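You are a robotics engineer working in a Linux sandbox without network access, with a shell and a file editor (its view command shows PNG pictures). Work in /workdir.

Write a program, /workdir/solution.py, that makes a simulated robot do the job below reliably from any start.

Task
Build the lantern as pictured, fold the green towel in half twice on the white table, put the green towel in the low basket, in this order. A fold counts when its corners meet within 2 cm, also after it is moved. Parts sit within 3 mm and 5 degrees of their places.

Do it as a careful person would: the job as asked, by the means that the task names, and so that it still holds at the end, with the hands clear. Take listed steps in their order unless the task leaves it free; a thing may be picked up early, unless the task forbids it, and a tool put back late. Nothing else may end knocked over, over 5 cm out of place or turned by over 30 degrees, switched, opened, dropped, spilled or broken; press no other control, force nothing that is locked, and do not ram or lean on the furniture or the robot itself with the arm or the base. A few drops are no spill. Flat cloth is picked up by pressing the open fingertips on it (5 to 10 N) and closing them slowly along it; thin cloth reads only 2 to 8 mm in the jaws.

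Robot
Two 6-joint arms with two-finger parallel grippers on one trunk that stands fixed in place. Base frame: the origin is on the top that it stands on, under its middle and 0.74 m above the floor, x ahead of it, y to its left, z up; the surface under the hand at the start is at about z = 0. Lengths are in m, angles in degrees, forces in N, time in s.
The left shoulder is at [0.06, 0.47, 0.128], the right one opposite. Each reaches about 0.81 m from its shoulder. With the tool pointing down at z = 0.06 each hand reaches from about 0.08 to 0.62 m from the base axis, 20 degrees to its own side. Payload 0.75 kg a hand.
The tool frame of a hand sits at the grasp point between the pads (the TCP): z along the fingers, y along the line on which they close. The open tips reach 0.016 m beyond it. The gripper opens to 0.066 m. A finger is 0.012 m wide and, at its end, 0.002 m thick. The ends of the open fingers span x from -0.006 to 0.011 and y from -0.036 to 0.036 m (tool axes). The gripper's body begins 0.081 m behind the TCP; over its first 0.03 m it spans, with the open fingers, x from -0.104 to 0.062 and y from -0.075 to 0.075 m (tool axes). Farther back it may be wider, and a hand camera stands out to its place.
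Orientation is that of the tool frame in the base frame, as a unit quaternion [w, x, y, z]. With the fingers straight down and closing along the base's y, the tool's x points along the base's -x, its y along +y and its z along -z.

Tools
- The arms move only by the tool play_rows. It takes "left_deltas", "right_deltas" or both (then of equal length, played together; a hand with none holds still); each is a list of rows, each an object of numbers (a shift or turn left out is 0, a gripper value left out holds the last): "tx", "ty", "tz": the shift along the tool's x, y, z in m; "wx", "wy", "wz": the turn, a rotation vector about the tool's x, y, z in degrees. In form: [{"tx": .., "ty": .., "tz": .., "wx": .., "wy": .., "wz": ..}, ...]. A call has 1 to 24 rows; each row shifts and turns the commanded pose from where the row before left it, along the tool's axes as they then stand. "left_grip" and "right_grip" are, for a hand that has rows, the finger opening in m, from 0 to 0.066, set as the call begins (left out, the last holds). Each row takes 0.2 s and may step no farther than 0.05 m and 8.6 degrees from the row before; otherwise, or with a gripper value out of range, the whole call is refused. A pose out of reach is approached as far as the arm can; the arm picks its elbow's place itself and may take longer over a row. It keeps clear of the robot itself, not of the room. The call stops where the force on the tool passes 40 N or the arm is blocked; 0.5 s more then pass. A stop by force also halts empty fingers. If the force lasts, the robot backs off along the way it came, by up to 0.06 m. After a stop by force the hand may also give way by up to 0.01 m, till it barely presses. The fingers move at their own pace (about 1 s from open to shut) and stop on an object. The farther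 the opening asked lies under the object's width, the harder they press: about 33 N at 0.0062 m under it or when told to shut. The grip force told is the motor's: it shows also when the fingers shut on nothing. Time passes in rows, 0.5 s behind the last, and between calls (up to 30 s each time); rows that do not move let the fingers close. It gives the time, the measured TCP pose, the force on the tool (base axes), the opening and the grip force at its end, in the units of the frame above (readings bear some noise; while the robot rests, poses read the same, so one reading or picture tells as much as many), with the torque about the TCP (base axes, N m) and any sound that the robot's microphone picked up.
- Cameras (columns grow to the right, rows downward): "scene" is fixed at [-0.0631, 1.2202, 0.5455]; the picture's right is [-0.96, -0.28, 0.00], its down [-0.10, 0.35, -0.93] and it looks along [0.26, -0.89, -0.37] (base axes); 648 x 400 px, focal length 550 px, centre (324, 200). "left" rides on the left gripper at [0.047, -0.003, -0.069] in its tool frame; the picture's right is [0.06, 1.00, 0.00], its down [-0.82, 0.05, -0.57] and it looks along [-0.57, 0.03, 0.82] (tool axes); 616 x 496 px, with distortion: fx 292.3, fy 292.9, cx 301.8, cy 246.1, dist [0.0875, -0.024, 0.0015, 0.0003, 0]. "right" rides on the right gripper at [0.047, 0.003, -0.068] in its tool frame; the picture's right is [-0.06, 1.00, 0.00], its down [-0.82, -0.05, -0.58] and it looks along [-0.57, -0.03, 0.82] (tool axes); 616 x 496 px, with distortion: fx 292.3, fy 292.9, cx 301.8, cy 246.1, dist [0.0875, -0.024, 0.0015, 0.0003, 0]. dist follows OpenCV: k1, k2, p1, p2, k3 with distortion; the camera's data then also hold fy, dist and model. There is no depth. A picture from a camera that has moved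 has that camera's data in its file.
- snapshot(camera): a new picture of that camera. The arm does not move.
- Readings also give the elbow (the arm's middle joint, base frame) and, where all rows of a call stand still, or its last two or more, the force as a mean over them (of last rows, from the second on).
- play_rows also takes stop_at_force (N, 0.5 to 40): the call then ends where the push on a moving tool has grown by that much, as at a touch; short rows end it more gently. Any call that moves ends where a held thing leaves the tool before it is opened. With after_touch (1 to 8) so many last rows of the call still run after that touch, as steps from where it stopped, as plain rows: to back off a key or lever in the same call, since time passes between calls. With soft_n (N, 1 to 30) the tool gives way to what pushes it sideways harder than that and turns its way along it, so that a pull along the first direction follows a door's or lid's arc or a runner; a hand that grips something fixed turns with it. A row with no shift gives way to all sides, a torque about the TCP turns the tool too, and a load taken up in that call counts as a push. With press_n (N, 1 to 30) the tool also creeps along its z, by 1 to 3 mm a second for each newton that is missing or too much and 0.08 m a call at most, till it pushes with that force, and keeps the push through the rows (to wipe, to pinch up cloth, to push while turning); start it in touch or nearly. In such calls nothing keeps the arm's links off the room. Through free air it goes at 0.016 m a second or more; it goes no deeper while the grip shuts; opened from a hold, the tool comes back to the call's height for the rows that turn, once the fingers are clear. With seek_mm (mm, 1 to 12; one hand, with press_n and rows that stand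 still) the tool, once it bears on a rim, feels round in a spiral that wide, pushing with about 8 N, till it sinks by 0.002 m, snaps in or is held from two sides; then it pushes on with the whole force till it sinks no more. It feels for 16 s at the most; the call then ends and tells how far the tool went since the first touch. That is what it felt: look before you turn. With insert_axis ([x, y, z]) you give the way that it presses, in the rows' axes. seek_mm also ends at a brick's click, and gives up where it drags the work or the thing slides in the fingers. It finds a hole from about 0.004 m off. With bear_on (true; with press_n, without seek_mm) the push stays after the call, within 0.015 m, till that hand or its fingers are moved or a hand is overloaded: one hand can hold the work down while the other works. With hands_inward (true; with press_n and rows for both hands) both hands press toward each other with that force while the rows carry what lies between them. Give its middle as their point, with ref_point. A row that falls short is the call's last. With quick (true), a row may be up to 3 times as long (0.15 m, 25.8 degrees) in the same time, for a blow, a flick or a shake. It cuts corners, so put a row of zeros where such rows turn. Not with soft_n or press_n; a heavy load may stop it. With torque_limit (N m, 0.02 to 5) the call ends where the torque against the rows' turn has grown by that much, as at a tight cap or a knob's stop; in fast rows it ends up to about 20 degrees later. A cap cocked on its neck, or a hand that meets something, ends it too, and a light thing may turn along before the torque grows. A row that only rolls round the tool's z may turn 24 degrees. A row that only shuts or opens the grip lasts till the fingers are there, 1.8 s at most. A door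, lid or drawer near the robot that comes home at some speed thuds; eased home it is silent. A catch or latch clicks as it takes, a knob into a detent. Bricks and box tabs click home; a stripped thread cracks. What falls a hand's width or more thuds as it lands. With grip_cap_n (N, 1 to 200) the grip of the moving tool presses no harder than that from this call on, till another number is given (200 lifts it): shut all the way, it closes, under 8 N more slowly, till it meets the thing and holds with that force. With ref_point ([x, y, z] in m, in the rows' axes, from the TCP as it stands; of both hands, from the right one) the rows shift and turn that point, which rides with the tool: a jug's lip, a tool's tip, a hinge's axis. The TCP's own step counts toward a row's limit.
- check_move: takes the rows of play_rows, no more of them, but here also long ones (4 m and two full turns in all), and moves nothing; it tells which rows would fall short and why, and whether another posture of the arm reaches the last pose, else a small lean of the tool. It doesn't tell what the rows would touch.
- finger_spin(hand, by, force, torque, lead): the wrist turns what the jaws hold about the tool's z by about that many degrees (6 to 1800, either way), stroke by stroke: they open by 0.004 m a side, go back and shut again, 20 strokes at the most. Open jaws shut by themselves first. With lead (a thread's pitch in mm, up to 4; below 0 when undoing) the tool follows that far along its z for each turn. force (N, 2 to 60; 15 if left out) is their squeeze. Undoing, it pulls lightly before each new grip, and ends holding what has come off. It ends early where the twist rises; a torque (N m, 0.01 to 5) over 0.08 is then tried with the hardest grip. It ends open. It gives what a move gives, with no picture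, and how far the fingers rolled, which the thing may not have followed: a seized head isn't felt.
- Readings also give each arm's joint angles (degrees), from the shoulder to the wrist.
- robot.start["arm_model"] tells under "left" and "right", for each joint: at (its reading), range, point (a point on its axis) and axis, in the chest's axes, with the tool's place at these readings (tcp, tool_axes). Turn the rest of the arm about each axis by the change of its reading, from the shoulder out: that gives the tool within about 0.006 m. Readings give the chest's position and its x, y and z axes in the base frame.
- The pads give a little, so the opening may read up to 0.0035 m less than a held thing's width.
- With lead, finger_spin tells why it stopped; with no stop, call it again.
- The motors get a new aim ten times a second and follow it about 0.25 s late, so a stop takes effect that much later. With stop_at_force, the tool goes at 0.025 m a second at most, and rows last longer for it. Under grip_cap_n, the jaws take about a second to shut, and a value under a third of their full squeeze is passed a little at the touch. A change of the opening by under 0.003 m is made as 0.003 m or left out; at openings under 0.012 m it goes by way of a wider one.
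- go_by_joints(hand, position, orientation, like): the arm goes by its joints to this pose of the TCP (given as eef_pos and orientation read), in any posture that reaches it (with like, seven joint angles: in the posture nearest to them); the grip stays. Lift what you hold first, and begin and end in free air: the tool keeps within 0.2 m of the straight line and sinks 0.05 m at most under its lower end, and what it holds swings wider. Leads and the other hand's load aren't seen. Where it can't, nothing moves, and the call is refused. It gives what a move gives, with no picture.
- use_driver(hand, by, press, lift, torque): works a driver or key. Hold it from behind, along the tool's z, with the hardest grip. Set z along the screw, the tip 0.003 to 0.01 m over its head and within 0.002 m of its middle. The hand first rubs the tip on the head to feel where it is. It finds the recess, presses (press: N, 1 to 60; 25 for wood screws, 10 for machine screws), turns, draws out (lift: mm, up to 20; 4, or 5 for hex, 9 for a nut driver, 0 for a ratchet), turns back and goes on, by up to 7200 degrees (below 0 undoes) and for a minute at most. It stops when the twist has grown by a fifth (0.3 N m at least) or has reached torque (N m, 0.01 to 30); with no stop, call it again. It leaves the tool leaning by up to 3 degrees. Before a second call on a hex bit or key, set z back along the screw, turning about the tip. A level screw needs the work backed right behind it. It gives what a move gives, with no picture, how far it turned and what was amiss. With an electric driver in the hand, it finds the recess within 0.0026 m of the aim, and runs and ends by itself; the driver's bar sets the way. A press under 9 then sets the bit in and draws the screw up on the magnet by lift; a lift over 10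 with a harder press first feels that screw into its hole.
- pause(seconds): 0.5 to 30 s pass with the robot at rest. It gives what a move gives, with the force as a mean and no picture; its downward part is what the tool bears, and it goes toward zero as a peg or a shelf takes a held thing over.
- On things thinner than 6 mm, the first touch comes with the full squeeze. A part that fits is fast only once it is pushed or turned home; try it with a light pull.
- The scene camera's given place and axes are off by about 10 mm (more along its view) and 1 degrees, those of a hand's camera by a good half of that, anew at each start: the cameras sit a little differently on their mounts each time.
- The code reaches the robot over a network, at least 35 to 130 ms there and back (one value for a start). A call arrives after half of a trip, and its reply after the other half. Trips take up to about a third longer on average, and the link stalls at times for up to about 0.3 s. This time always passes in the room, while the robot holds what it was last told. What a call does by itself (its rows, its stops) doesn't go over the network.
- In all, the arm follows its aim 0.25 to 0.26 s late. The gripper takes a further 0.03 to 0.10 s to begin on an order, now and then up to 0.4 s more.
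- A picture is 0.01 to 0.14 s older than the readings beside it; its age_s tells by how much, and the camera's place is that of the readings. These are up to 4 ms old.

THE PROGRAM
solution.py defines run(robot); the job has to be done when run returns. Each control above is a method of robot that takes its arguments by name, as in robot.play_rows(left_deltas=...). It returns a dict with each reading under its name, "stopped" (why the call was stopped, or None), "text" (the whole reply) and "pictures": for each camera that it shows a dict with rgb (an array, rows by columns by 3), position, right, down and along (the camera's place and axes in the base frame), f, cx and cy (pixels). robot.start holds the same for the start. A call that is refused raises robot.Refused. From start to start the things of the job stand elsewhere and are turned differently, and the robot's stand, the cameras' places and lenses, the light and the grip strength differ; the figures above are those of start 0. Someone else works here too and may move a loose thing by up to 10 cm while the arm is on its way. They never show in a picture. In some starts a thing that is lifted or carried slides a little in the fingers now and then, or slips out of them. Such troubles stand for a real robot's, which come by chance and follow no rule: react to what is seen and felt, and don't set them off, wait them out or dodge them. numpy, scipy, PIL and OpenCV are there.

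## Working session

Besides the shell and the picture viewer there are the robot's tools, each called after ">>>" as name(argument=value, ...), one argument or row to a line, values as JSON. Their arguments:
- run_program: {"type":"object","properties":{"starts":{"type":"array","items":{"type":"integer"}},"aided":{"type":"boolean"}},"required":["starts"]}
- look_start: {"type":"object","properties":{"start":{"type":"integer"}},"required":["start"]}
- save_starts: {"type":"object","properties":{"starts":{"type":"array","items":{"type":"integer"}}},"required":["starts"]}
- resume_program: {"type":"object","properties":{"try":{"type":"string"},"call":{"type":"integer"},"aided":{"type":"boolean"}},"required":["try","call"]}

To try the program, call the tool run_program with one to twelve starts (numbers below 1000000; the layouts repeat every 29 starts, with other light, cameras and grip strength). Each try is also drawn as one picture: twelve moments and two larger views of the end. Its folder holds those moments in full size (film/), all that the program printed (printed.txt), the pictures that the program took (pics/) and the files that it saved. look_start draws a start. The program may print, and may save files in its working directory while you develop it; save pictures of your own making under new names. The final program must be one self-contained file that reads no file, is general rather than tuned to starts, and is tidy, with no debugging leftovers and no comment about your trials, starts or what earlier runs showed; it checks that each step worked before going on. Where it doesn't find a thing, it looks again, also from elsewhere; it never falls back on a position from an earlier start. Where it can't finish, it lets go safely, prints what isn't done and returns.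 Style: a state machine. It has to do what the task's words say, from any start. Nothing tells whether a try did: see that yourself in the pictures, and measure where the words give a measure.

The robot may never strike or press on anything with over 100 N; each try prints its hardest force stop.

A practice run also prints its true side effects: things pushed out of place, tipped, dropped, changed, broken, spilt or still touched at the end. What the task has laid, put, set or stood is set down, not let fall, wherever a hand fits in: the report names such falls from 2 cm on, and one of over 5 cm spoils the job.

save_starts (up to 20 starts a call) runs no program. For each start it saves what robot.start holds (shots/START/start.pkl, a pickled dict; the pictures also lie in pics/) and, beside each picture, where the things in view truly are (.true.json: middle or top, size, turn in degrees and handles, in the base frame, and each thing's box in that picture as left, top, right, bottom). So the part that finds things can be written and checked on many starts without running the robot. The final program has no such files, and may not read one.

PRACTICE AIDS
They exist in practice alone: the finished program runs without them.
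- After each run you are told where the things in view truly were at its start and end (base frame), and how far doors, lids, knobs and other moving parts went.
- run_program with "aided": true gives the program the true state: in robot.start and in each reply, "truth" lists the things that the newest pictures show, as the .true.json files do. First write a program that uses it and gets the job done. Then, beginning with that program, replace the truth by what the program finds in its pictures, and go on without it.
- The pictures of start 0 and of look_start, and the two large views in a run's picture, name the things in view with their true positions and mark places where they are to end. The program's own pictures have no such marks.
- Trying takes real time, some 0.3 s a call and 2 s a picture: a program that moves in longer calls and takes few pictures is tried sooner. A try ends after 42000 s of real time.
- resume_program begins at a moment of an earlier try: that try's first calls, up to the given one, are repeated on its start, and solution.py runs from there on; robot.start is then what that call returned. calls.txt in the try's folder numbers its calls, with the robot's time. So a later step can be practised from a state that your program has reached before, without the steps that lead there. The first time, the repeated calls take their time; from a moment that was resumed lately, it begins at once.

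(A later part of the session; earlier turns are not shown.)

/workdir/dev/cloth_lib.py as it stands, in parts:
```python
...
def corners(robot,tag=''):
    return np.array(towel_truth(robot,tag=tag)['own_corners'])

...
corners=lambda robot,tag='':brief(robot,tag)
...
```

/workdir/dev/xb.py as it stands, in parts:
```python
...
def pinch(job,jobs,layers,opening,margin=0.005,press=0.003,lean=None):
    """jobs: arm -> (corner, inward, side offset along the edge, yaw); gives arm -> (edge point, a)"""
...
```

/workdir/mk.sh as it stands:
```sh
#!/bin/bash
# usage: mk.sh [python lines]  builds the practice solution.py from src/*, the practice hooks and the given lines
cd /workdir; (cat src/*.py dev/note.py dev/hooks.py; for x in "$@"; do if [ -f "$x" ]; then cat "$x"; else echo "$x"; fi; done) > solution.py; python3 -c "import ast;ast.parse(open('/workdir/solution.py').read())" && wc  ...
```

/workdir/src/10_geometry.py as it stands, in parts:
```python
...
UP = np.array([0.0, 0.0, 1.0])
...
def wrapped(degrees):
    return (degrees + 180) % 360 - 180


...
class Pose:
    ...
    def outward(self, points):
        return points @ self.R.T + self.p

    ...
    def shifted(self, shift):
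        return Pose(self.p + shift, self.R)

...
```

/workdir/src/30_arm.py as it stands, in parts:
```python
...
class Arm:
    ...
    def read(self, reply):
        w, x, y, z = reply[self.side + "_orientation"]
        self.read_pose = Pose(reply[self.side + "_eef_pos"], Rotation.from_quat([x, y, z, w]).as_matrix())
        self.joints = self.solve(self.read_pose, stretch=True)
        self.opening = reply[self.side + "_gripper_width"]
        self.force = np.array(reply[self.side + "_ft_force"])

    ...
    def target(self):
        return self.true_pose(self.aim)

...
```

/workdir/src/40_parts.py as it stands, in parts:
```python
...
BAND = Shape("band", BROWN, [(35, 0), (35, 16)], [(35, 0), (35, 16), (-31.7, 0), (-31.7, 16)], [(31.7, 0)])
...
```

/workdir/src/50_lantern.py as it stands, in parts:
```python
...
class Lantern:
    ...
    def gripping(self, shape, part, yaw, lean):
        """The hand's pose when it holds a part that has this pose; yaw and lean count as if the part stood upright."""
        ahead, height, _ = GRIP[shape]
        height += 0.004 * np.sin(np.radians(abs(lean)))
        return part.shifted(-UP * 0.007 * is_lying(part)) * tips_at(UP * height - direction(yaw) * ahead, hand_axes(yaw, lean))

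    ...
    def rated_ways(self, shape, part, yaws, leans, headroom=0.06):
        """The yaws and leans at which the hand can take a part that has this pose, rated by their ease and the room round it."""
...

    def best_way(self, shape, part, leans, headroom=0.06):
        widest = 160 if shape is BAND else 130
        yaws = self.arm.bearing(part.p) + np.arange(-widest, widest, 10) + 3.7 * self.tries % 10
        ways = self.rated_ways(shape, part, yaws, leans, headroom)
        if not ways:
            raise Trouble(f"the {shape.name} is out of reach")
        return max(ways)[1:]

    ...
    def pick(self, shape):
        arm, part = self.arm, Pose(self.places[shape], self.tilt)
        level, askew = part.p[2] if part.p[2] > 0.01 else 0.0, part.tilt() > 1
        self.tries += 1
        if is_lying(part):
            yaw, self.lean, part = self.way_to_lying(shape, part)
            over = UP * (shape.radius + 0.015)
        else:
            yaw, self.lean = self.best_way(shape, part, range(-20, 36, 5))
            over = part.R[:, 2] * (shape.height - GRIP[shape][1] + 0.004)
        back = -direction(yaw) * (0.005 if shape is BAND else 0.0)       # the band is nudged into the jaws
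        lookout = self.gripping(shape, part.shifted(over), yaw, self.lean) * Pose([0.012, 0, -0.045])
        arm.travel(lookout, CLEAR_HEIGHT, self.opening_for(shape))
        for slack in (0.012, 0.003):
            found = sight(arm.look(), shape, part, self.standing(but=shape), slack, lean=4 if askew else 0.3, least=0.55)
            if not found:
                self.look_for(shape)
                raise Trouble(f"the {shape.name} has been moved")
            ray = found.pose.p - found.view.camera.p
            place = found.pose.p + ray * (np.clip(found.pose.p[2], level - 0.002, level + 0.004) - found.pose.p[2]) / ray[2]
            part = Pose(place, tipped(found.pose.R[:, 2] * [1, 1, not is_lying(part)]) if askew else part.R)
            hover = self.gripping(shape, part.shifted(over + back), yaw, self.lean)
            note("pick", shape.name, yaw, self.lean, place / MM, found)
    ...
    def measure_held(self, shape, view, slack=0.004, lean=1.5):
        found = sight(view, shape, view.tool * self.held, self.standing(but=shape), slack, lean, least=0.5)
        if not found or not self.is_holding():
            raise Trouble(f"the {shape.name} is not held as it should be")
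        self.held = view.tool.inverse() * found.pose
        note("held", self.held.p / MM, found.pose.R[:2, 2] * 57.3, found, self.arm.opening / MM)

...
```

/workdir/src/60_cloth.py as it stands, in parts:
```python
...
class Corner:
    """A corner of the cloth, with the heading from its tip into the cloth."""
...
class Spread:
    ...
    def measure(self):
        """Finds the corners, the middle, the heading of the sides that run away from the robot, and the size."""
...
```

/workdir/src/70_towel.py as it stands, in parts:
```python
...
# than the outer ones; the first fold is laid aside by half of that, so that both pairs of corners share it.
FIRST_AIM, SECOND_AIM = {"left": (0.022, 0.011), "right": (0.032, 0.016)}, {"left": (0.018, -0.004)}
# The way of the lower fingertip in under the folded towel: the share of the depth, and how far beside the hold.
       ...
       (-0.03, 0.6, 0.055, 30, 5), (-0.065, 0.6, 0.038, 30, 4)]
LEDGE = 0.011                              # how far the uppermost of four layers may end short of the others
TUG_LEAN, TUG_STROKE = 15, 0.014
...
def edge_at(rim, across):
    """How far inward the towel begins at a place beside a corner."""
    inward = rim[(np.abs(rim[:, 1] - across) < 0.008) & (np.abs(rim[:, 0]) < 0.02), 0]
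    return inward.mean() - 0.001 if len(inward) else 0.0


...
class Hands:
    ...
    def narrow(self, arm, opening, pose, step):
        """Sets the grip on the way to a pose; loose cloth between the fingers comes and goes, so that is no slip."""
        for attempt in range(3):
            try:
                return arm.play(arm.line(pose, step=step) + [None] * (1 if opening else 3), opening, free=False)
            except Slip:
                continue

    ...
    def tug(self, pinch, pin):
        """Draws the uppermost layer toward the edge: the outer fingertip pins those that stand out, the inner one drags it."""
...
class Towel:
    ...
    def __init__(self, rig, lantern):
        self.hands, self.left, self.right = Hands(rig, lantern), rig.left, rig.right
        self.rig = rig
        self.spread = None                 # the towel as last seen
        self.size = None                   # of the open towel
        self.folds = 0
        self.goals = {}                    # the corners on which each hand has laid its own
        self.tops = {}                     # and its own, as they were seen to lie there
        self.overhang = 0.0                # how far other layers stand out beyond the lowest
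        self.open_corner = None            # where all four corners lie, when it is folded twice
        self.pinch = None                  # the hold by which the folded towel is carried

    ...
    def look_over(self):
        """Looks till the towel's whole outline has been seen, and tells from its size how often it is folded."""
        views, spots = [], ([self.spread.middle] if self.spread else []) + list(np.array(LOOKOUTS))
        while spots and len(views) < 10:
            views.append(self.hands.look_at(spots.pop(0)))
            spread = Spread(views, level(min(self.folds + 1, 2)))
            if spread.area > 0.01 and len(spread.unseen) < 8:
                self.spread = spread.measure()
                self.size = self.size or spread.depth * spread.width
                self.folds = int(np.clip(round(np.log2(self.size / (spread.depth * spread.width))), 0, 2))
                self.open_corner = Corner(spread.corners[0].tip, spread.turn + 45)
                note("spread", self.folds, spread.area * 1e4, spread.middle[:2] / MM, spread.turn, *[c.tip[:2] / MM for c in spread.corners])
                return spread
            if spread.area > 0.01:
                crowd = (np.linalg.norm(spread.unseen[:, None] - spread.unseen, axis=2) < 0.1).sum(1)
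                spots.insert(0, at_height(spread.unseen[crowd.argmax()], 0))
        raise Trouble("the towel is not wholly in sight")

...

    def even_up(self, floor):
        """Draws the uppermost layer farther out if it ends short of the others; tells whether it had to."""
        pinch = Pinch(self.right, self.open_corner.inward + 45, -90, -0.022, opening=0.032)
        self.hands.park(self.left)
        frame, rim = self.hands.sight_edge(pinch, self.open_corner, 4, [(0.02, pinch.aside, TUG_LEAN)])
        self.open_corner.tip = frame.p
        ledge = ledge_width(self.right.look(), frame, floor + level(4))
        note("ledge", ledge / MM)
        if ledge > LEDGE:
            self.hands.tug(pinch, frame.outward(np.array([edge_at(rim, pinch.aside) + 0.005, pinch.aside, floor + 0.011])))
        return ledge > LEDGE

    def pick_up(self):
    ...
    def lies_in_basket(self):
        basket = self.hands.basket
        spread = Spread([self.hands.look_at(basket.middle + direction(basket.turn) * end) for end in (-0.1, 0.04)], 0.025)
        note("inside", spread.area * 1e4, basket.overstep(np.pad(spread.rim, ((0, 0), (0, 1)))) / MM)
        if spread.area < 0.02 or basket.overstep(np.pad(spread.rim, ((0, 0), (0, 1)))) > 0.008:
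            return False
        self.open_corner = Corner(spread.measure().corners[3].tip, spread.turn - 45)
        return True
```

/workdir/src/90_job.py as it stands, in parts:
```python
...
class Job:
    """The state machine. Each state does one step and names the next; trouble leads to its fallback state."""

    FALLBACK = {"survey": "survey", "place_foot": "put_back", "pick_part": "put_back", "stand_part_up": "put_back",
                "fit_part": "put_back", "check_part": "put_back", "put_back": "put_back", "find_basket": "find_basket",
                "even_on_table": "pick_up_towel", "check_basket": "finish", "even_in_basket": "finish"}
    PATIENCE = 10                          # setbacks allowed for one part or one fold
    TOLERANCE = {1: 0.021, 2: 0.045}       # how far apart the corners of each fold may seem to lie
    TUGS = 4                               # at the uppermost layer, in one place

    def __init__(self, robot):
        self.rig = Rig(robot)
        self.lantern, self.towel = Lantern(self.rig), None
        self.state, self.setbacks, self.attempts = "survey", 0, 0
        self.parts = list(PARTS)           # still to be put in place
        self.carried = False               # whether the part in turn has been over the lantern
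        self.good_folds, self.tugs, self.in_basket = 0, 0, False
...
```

```bash
cd /workdir && sed -n 258,320p src/70_towel.py; python3 - <<'E'
import glob,re,numpy as np,collections
D=collections.defaultdict(list)
for d in sorted(glob.glob('runs/*_start*')):
    if int(d.split('/')[1][:3])<88: continue
    try: L=open(d+'/notes.txt').read().split('\n')
    except: continue
    cur='?'
    for l in L:
        m=re.search(r'\[(\d\.\d\d) (\d\.\d\d)\]',l)
        if l.startswith('pick '): cur=l.split()[1]; D['pick '+cur].append(float(m[1]))
        if l.startswith('held '): D['held '+cur].append(float(m[1]))
        if l.startswith('after') and m: D['after '+cur].append(float(m[1]))
        if l.startswith('foot') and m: D['foot'].append(float(m[1]))
for k in sorted(D): print(k,len(D[k]),np.sort(D[k])[:8],np.percentile(D[k],[10,50]))
E
python3 dev/tb.py 151 | head -70
```

```text
        touch = self.touch(arm, middle + UP * layers * 0.002, R, pinch.opening)
        give = 0.007 * length((middle - arm.shoulder)[:2])             # the arm is the softer the farther it reaches
        arm.move(tips_at(at_height(middle, touch - give), R), step=0.002, free=False)
        pinch.depth, pinch.aside = (arm.tips - edge) @ pinch.along + pinch.opening / 2, frame.inward(arm.tips)[1]
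        note("pinch", arm.side, "nod", pinch.nod, "off", frame.inward(edge)[0] / MM, "touch", touch / MM, "a", pinch.depth / MM, "side", pinch.aside / MM, arm.force)

    def narrow(self, arm, opening, pose, step):
        """Sets the grip on the way to a pose; loose cloth between the fingers comes and goes, so that is no slip."""
        for attempt in range(3):
            try:
                return arm.play(arm.line(pose, step=step) + [None] * (1 if opening else 3), opening, free=False)
            except Slip:
                continue

    def scoop(self, pinch):
        """Shuts the fingers on two layers in stages. The inner one pins them, the outer one scoops along the table."""
        pin = pinch.arm.target.outward(TIPS) + pinch.gape(pinch.opening, rise_angle(2, pinch.opening))
        for opening, lift in ((0.037, 0), (0.026, 0), (0.014, 0), (0, 0.002)):
            lean = rise_angle(2, opening)
            self.narrow(pinch.arm, opening, pinch.pose(pin + UP * lift - pinch.gape(opening or 0.006, lean), lean), 0.007)

    def slice_under(self, pinch, corner):
        """Draws the outer fingertip along the edge and in under all four layers; then the inner one comes down on them."""
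        arm, way = pinch.arm, [(share * pinch.depth, pinch.aside - beside) for share, beside in SLICE]
        frame, rim = self.sight_edge(pinch, corner, 4, [(x + 0.02, y, SLICE_LEAN) for x, y in way])
        places = [frame.outward(np.array([x + edge_at(rim, y), y, 0])) for x, y in way]

        def outer_tip_at(place, opening=pinch.opening):
            return pinch.pose(place + pinch.gape(opening, SLICE_LEAN), SLICE_LEAN)

        start = outer_tip_at(places[0])
        if self.basket.clearance(start.outward(hand_hull(pinch.opening))) < 0.005:
            raise Trouble("the basket is in the hand's way")
        arm.play(arm.line(start.shifted(UP * 0.025)), pinch.opening)
        table = UP * (self.touch(arm, start.outward(TIPS), start.R) - start.outward(TIPS)[2] - 0.001)
        note("pinch", arm.side, "depth", pinch.depth / MM, "edge", np.array([edge_at(rim, y) for x, y in way]) / MM, "nod", pinch.nod, "touch", table[2] / MM + 1)
        arm.move(*(outer_tip_at(place + table) for place in places), step=0.005, free=False)
        for opening in (0.035, 0.02, 0):
            self.narrow(arm, opening, outer_tip_at(places[-1] + table, opening or 0.012), 0.005)

    def tug(self, pinch, pin):
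        """Draws the uppermost layer toward the edge: the outer fingertip pins those that stand out, the inner one drags it."""
        arm, narrower = pinch.arm, pinch.opening - TUG_STROKE
        start = pinch.pose(pin + pinch.gape(pinch.opening, TUG_LEAN), TUG_LEAN)
        if self.basket.overstep(pin[None]) < 0 < self.basket.overstep(start.outward(hand_hull(pinch.opening))):
            raise Trouble("the basket is in the hand's way")
        arm.play(arm.line(start.shifted(UP * 0.035)), pinch.opening)
        self.touch(arm, start.outward(TIPS), start.R)
        note("tips", (arm.target.p - start.p + pin) / MM, arm.force, "room", self.basket.overstep(start.outward(hand_hull(pinch.opening))) / MM)
        self.narrow(arm, narrower, arm.target.shifted(-pinch.gape(TUG_STROKE, TUG_LEAN)), 0.007)
        self.narrow(arm, narrower, arm.target.shifted(UP * 0.04), 0.005)

    def carry(self, stops, summit, free=False):
        """Moves the hands together through their stops; after so many of these there is no way back."""
        self.paths = {arm: [arm.aim] + track(arm, stops[arm]) for arm in stops}
        self.summit = sum(stop[2] for stop in next(iter(stops.values()))[:summit])
        note("room", *[min(self.room(a, a.true_pose(q), 0.005) for q in p[len(p) // 2:]) / MM for a, p in self.paths.items()])
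        self.rig.play({arm: path[1:] for arm, path in self.paths.items()}, {}, free=free)
        note("carried", *[(arm.tips - stops[arm][-1][0]) / MM for arm in stops], *[arm.opening / MM for arm in stops])
        self.paths = {}

    def release(self, *arms, opening=0.04, away=UP * 0.05):
        self.rig.play({arm: [None] * 4 for arm in arms}, {arm: opening for arm in arms}, free=False)
after ? 1 [0.84] [0.84 0.84]
after crown 113 [0.67 0.69 0.7  0.78 0.8  0.8  0.81 0.81] [0.82 0.9 ]
after cup 100 [0.69 0.71 0.72 0.78 0.89 0.94 0.94 0.95] [0.979 1.   ]
after glass 96 [0.79 0.8  0.81 0.81 0.83 0.84 0.85 0.88] [0.885 0.97 ]
after tealight 177 [0.66 0.66 0.66 0.66 0.67 0.67 0.67 0.67] [0.69 0.98]
foot 1761 [0.76 0.76 0.76 0.82 0.83 0.84 0.85 0.88] [0.97 1.  ]
held band 277 [0.5  0.54 0.75 0.75 0.77 0.77 0.77 0.77] [0.87 0.95]
held crown 285 [0.52 0.52 0.52 0.54 0.55 0.56 0.56 0.56] [0.66 0.87]
held cup 294 [0.6  0.73 0.74 0.76 0.81 0.82 0.82 0.83] [0.92 0.99]
held foot 192 [0.98 0.98 0.99 0.99 0.99 0.99 0.99 0.99] [1. 1.]
held glass 289 [0.6  0.65 0.67 0.67 0.68 0.68 0.69 0.7 ] [0.76 0.88]
held tealight 408 [0.56 0.58 0.59 0.6  0.61 0.62 0.63 0.63] [0.75 0.97]
pick band 357 [0.57 0.58 0.58 0.58 0.59 0.59 0.59 0.6 ] [0.66 0.75]
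pick crown 208 [0.69 0.73 0.74 0.75 0.76 0.76 0.76 0.77] [0.77 0.82]
pick cup 211 [0.86 0.87 0.88 0.89 0.89 0.9  0.91 0.92] [0.95 0.99]
pick foot 206 [0.97 0.99 0.99 0.99 0.99 0.99 0.99 1.  ] [1. 1.]
pick glass 218 [0.64 0.65 0.65 0.68 0.73 0.74 0.77 0.79] [0.924 1.   ]
pick tealight 223 [0.71 0.71 0.72 0.8  0.81 0.81 0.82 0.82] [0.97 1.  ]
266 F2 p11,14,9 l0,-3,-2 M14 | L5 |pick w10.8 |
      BASKET p7,4,-1 l-11,-16,-8 M16 | L10
267 F2 p13,10,0 l3,6,16 M18 |tug L14 F9 p13,11,6 l3,5,14 M15 | L5 |pick w9.9 |
      BASKET p7,0,-9 l0,3,11 M19 |tug L15 F8 r21 p6,0,-5 l1,4,12 M15 | L11
268 F2 p13,7,-4 l13,8,14 M18 |tug L18 F9 p13,7,3 l13,8,14 M18 | L10 |pick w10.4 |
      BASKET p7,3,-6 l10,6,9 M13 |tug L16 F11 r15 p8,4,0 l11,7,10 M13 | L7
269 pick !the fingers have missed the band |F2 p9,26,10 l-1,2,-3 M26 |sl p9,26,11 l0,3,-3 M26 |tug L19 F9 p9,26,12 l-1,3,-5 M26 |tug L17 F7 p8,23,13 l-1,5,-3 M23 |tug L13 F8 p8,23,15 l0,4,-4 M23 | L11 |pick w10.5 |
      BASKET p5,21,7 l2,4,-7 M21 |tug L20 F7 r33 p4,20,7 l3,5,-9 M20 |tug L18 F8 r24 p3,18,7 l6,5,-8 M18 |tug L14 F6 r16 p4,20,8 l5,6,-9 M20 |tug L15 F7 r3 p4,20,8 l6,7,-9 M21
270 pick !the fingers have missed the band |F2 p12,4,-3 l-3,-2,-2 M15 |tug L15 F7 p12,6,1 l-2,-2,-2 M12 |tug L12 F8 p12,7,4 l-1,-1,-1 M12 | L7 |pick w10.1 |
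      BASKET p11,13,8 l-4,3,1 M13 | L7
271 plac !the foot has been moved |pick !the band has been moved |pick !the band has been moved |pick !the band has been moved |pick !the band has been moved |pick !the band has been moved |pick !the band has been moved |pick !the band has been moved |pick !the band has been moved |pick !the band has been moved
272 pick !the fingers have missed the band |pick !stopped in row 5 (left hand): the held thi |F2 p13,10,1 l-4,-8,-10 M13 |sl p14,12,3 l-2,-6,-10 M14 | L9 |pick w9.2 |
      BASKET p7,2,-6 l-5,-8,-15 M16 | L11
273 plac !stopped in row 5 (left hand): the held thi |pick !the fingers have missed the band |pick !the fingers have missed the band |pick !the fingers have missed the band |pick !the fingers have missed the band |F2 p10,3,-4 l0,-3,-2 M14 |tug L17 F5 p10,5,2 l-1,-4,-2 M10 | L10 |pick w10.8 |
      BASKET p10,-1,-8 l1,-4,-3 M18 | L11
274 pick !the cup has been moved |pick !stopped in row 2 (left hand): the held thi |F2 p13,1,-5 l5,-2,-1 M18 |tug L18 F8 p13,1,-1 l6,-4,-2 M16 |tug L17 F6 p13,1,0 l7,-3,-1 M15 |tug L16 F9 p12,1,0 l9,-3,-1 M16 |tug L14 F10 p11,2,-11 l11,-2,1 M24 |pick w10.1 |
      BASKET p12,6,2 l11,5,3 M16 | L11
275 pick !the fingers have missed the band |pick !the fingers have missed the band |pick !the fingers have missed the band |pick !the fingers have missed the band |pick !the fingers have missed the band |pick !the fingers have missed the band |pick !the fingers have missed the band |pick !the fingers have missed the band |pick !the fingers have missed the band
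276 fit_ !the tealight does not go in |F2 p11,-2,-15 l2,7,2 M26 |tug L29 F10 p11,-2,-8 l3,7,3 M19 |tug L22 F11 p11,-1,-7 l3,6,3 M18 |tug L18 F8 p11,-2,-8 l4,5,2 M19 |tug L20 F10 p11,-12,-16 l6,11,8 M27 |pick w10.6 |
      BASKET p10,2,-8 l7,11,4 M18 |tug L24 F8 r17 p10,2,-2 l7,12,4 M12 |tug L17 F12 r17 p9,-14,-20 l8,16,9 M29 | L4
277 chec !the tealight does not sit in its place |pick !the glass has been moved |F2 p10,14,-2 l1,-1,1 M16 |sl p10,14,-2 l2,0,0 M16 |tug L20 F7 p10,15,2 l2,-1,-1 M15 |tug L15 F5 p10,16,8 l2,0,-1 M16 | L10 |pick w10.9 |
      BASKET p8,6,-4 l5,3,-3 M14 |tug L15 F10 r30 p7,6,1 l7,5,-2 M10 | L8
```

```bash
cd /workdir && rm -rf bak_src_17 && cp -r src bak_src_17 && python3 - <<'E'
import re
def sub(f,a,b):
    s=open(f).read(); assert s.count(a)==1,(f,a,s.count(a)); open(f,'w').write(s.replace(a,b))
L='src/50_lantern.py'
sub(L,'''    def best_way(self, shape, part, leans, headroom=0.06):
        widest = 160 if shape is BAND else 130
        yaws = self.arm.bearing(part.p) + np.arange(-widest, widest, 10) + 3.7 * self.tries % 10
        ways = self.rated_ways(shape, part, yaws, leans, headroom)
''','''    def best_way(self, shape, part, leans, headroom=0.06, pitch=10):
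        """The best of yaws that lie `pitch` apart; each new try turns them on, so that the fingers meet other spots."""
        bearing, widest = self.arm.bearing(part.p), 160 if shape is BAND else 130
        turns = wrapped(np.arange(0, 360, pitch) + 0.4 * pitch * self.tries - bearing)
        ways = self.rated_ways(shape, part, bearing + turns[np.abs(turns) < widest], leans, headroom)
''')
sub(L,"yaw, self.lean = self.best_way(shape, part, range(-20, 36, 5))","yaw, self.lean = self.best_way(shape, part, range(-20, 36, 5), pitch=22.5 if shape is BAND else 10)")
sub(L,"lean=4 if askew else 0.3, least=0.55)","lean=4 if askew else 0.3, least=least)")
sub(L,"        lookout = self.gripping(shape, part.shifted(over)","        least = 0.42 if shape is BAND else 0.55                          # its inside mirrors the table\n        lookout = self.gripping(shape, part.shifted(over)")
sub(L,"slack, lean, least=0.5)","slack, lean, least=0.45)")
T='src/70_towel.py'
sub(T,'{"left": (0.018, -0.004)}','{"left": (0.016, -0.004)}')
sub(T,'LEDGE = 0.011  ','LEDGE = 0.0135 ')
sub(T,"self.narrow(arm, narrower, arm.target.shifted(UP * 0.04), 0.005)","self.narrow(arm, narrower, arm.target.shifted(UP * 0.04 - pinch.along * 0.014), 0.005)")
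sub(T,'''    def even_up(self, floor):
        """Draws the uppermost layer farther out if it ends short of the others; tells whether it had to."""
''','''    def even_up(self, floor):
        """Draws the uppermost layer farther out if it ends short of the others, as long as that helps; tells whether it did."""
''')
sub(T,'''        if ledge > LEDGE:
            self.hands.tug(pinch, frame.outward(np.array([edge_at(rim, pinch.aside) + 0.005, pinch.aside, floor + 0.011])))
        return ledge > LEDGE
''','''        if not LEDGE < ledge < self.ledge - 0.001:
            return False
        self.ledge = ledge
        self.hands.tug(pinch, frame.outward(np.array([edge_at(rim, pinch.aside) + 0.005, pinch.aside, floor + 0.011])))
        return True
''')
sub(T,"        self.pinch = None                  # the hold","        self.ledge = np.inf                # how far the uppermost layer ended short before the last tug\n        self.pinch = None                  # the hold")
sub(T,"                self.open_corner = Corner(spread.corners[0].tip, spread.turn + 45)\n","                self.open_corner, self.ledge = Corner(spread.corners[0].tip, spread.turn + 45), np.inf\n")
sub(T,"        self.open_corner = Corner(spread.measure().corners[3].tip, spread.turn - 45)\n","        self.open_corner, self.ledge = Corner(spread.measure().corners[3].tip, spread.turn - 45), np.inf\n")
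J='src/90_job.py'
sub(J,"TUGS = 4 ","TUGS = 3 ")
E
./mk.sh "BAIL=8" "UNTIL='find_basket'" "resume_from({275:('151_start275',140),271:('151_start271',121)})"; grep -n "pick_part call" runs/151_start273/notes.txt; cat src/20_camera.py | head -80
```

```text
2327 solution.py
39:== pick_part call 65 real 143
60:== pick_part call 85 real 173
91:== pick_part call 114 real 221
112:== pick_part call 134 real 250
120:== pick_part call 144 real 266
128:== pick_part call 154 real 280
136:== pick_part call 165 real 295
144:== pick_part call 180 real 320
166:== pick_part call 203 real 359

# ---------------------------------------------------------------- pictures

def sample(image, pixels):
    pixels = np.asarray(pixels, np.float32)
    if pixels.ndim == 2:
        return sample(image, pixels[:, None])[:, 0]
    return cv2.remap(image, pixels[..., 0], pixels[..., 1], cv2.INTER_LINEAR, borderMode=cv2.BORDER_REPLICATE)


def blurred(image, sigma):
    return cv2.GaussianBlur(image, (0, 0), sigma)


def disc(radius):
    return cv2.getStructuringElement(cv2.MORPH_ELLIPSE, (2 * radius + 1, 2 * radius + 1))


def find_steps(image, pixels, normals, mix, reach):
    """The clearest rise of a mix of colours along each normal: its place, and its slope against the darker side."""
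    steps = np.arange(-reach - 2.5, reach + 2.51, 0.5)
    profile = (sample(image, pixels[:, None] + normals[:, None] * steps[:, None]) * mix[..., None, :]).sum(2)
    rise = profile[:, 5:-3] - profile[:, 3:-5]
    before, peak, after = rise[:, :-2], rise[:, 1:-1], rise[:, 2:]
    darker = np.minimum(np.abs(profile[:, :-10]), np.abs(profile[:, 10:]))
    contrast = peak / (darker + 0.02) * ((peak >= before) & (peak >= after))
    offset = steps[5:-5] + 0.25 * (before - after) / np.minimum(before - 2 * peak + after, -1e-9)
    best = np.arange(len(pixels)), contrast.argmax(1)
    return pixels + normals * np.clip(offset[best], -reach, reach)[:, None], contrast[best]


# Outline of a finger as its camera sees it (mm, tool frame, y from the pad outward):
# the far edge, the end and the near edge.
FINGER_EDGES = np.array([[[-20.56, 4.87, -33.32], [-1.90, -0.36, 16.0]],
                         [[-1.48, -0.14, 16.0], [6.24, -0.10, 16.0]],
                         [[7.20, 4.14, 13.89], [16.44, 20.54, -28.34]]])


def finger_points(points, side, opening):
    return (np.asarray(points) * MM + [0, opening / 2, 0]) * [1, side, 1]


class View:
    """A picture of a hand camera, with the readings that tell where it was taken from."""

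    def __init__(self, picture, arm):
        self.arm, self.joints, self.opening = arm, arm.joints, arm.opening
        self.focal = np.array([picture["f"], picture["fy"]])
        self.centre = np.array([picture["cx"], picture["cy"]]) - 0.5
        self.lens = np.array(picture["dist"], float)
        self.light = blurred((picture["rgb"].astype(np.float32) / 255) ** 2.2, 0.7)
        self.height, self.width = self.light.shape[:2]
        self.white = np.median(self.light[self.light[..., 1] >= np.percentile(self.light[..., 1], 85)], axis=0)
        self.light /= self.white
        coolness = np.clip(blurred((self.light[..., 2] + 0.03) / (self.light[..., 0] + 0.03), 0.7), 0.6, 1.05) ** 3
        self.channels = np.dstack([self.light, coolness])
        self.place()

    def place(self):
        """Takes the camera's pose and the fingers' outline from the arm's present calibration."""
        self.tool = self.arm.true_pose(self.joints)
        self.camera = self.tool * self.arm.mount
        far, end, near = FINGER_EDGES
        outline = np.array([far[0] + (far[0] - far[1]) * 0.6, far[1], near[0] + [-1, -4.5, 3], near[1],
                            near[1] + [4, 15, -6], near[1] + [4, 70, -6], [-20, 70, -50]])
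        outline = np.vstack([np.linspace(a, b, 8) for a, b in zip(outline, np.roll(outline, -1, 0))])
        fingers = np.zeros((self.height, self.width), np.uint8)
        for side in (1, -1):
            points = self.arm.mount.inward(finger_points(outline, side, self.opening))
            cv2.fillPoly(fingers, [np.int32(self.pixels(points))], 1)
        self.clear = 1 - cv2.dilate(fingers, disc(5)).astype(np.float32)
        self.clear[:3] = self.clear[-3:] = self.clear[:, :3] = self.clear[:, -3:] = 0

    def pixels(self, points):
        """Pixels of points in the camera's frame."""
        depth = np.maximum(points[..., 2], 1e-3)
        x, y = np.clip(points[..., 0] / depth, -4, 4), np.clip(points[..., 1] / depth, -4, 4)
        k1, k2, p1, p2, k3 = self.lens
        r2 = np.minimum(x * x + y * y, 2.2)
        gain = 1 + r2 * (k1 + r2 * (k2 + r2 * k3))
```

>>> resume_program(
  try="151_start275",
  call=140,
  aided=true,
)

```text
start 275: the program ran to its end; ended at 305 s after 42 calls; force stops 0; side effects: none; picture: runs/152_start275/film.png
truly, at the start (base frame, m): lantern foot middle [0.416, 0.208, 0.015], turned -89.0 degrees; lantern cup middle [0.208, 0.188, 0.007], turned -88.0 degrees; lantern tealight middle [0.214, 0.04, 0.009], turned 145.0 degrees; lantern glass middle [0.154, 0.304, 0.035], turned 5.0 degrees; lantern band middle [0.316, 0.342, 0.008], turned 150.0 degrees; lantern crown middle [0.524, 0.315, 0.013], turned 101.0 degrees; green towel middle [0.388, -0.112, 0.004], its own corners [[0.251, -0.344, 0.003], [0.394, -0.221, 0.008], [0.51, 0.128, 0.003], [0.42, -0.054, 0.008]], 81% lying open; white table top [0.35, -0.1, 0.0], turned -90.0 degrees; leaflet middle [0.654, -0.117, 0.133], turned -86.0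 degrees; low basket middle [0.405, -0.469, 0.034], turned -91.0 degrees; laundry powder box middle [0.7, 0.25, 0.118], turned -90.0 degrees
truly, at the end (base frame, m): lantern foot middle [0.398, 0.438, 0.015], turned -57.0 degrees; lantern glass middle [0.398, 0.438, 0.059], turned 61.0 degrees; lantern band middle [0.398, 0.438, 0.032], turned -173.0 degrees; lantern crown middle [0.397, 0.438, 0.1], turned 100.0 degrees; green towel middle [0.388, -0.112, 0.004], its own corners [[0.251, -0.344, 0.003], [0.394, -0.221, 0.008], [0.51, 0.128, 0.003], [0.42, -0.054, 0.008]], 81% lying open; white table top [0.35, -0.1, 0.0], turned -90.0 degrees; low basket top [0.405, -0.469, 0.004], turned -91.0 degrees; parts bin middle [0.65, 0.46, 0.063], turned -90.0 degrees; low basket middle [0.405, -0.469, 0.034], turned -91.0 degrees; laundry powder box middle [0.7, 0.25, 0.118], turned -90.0 degrees; parts bin middle [0.395, -0.66, 0.063], turned -90.0 degrees
```

>>> resume_program(
  try="151_start271",
  call=121,
  aided=true,
)

```text
start 271: the program ran to its end; ended at 286 s after 45 calls; force stops 0; side effects: none; picture: runs/153_start271/film.png
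truly, at the start (base frame, m): lantern foot middle [0.25, 0.448, 0.015], turned -96.0 degrees; lantern tealight middle [0.347, 0.594, 0.009], turned -167.0 degrees; lantern glass middle [0.366, 0.498, 0.035], turned 93.0 degrees; lantern band middle [0.582, 0.505, 0.008], turned 28.0 degrees; lantern crown middle [0.404, 0.37, 0.013], turned 5.0 degrees; green towel middle [0.371, 0.088, 0.004], its own corners [[0.237, -0.146, 0.003], [0.378, -0.021, 0.008], [0.489, 0.33, 0.003], [0.402, 0.147, 0.008]], 81% lying open; white table top [0.35, 0.1, 0.0], turned -90.0 degrees; low basket top [0.366, -0.256, 0.004], turned -89.0 degrees; parts bin middle [0.395, -0.46, 0.063], turned -90.0 degrees; low basket middle [0.366, -0.256, 0.034], turned -89.0 degrees; parts bin middle [0.65, -0.46, 0.063], turned -90.0 degrees; lid middle [0.7, -0.25, 0.249], turned -90.0 degrees; fabric softener middle [0.7, -0.25, 0.132], turned -90.0 degrees; laundry powder box middle [0.7, 0.45, 0.118], turned -90.0 degrees
truly, at the end (base frame, m): lantern foot middle [0.208, 0.636, 0.015], turned 16.0 degrees; lantern cup middle [0.209, 0.636, 0.031], turned 58.0 degrees; lantern tealight middle [0.209, 0.636, 0.037], turned -71.0 degrees; lantern glass middle [0.209, 0.637, 0.059], turned 175.0 degrees; lantern band middle [0.208, 0.637, 0.032], turned -137.0 degrees; lantern crown middle [0.209, 0.638, 0.1], turned 95.0 degrees; green towel middle [0.371, 0.088, 0.004], its own corners [[0.237, -0.146, 0.003], [0.378, -0.021, 0.008], [0.489, 0.33, 0.003], [0.402, 0.147, 0.008]], 81% lying open; white table top [0.35, 0.1, 0.0], turned -90.0 degrees; low basket top [0.366, -0.256, 0.004], turned -89.0 degrees; low basket middle [0.366, -0.256, 0.034], turned -89.0 degrees; parts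 bin middle [0.395, -0.46, 0.063], turned -90.0 degrees; washing machine start button middle [0.214, 0.945, 0.021], slid to -0.0 (shut 0.0, open 0.002); washing machine power button middle [0.214, 1.05, 0.021], slid to -0.0 (shut 0.0, open 0.002)
truly, parts that move: washing machine start button slides from 0 (shut) to 2 (open) mm: -0 at the start, -0 to -0 on the way, -0 at the end; washing machine power button slides from 0 (shut) to 2 (open) mm: -0 at the start, -0 to -0 on the way, -0 at the end
```

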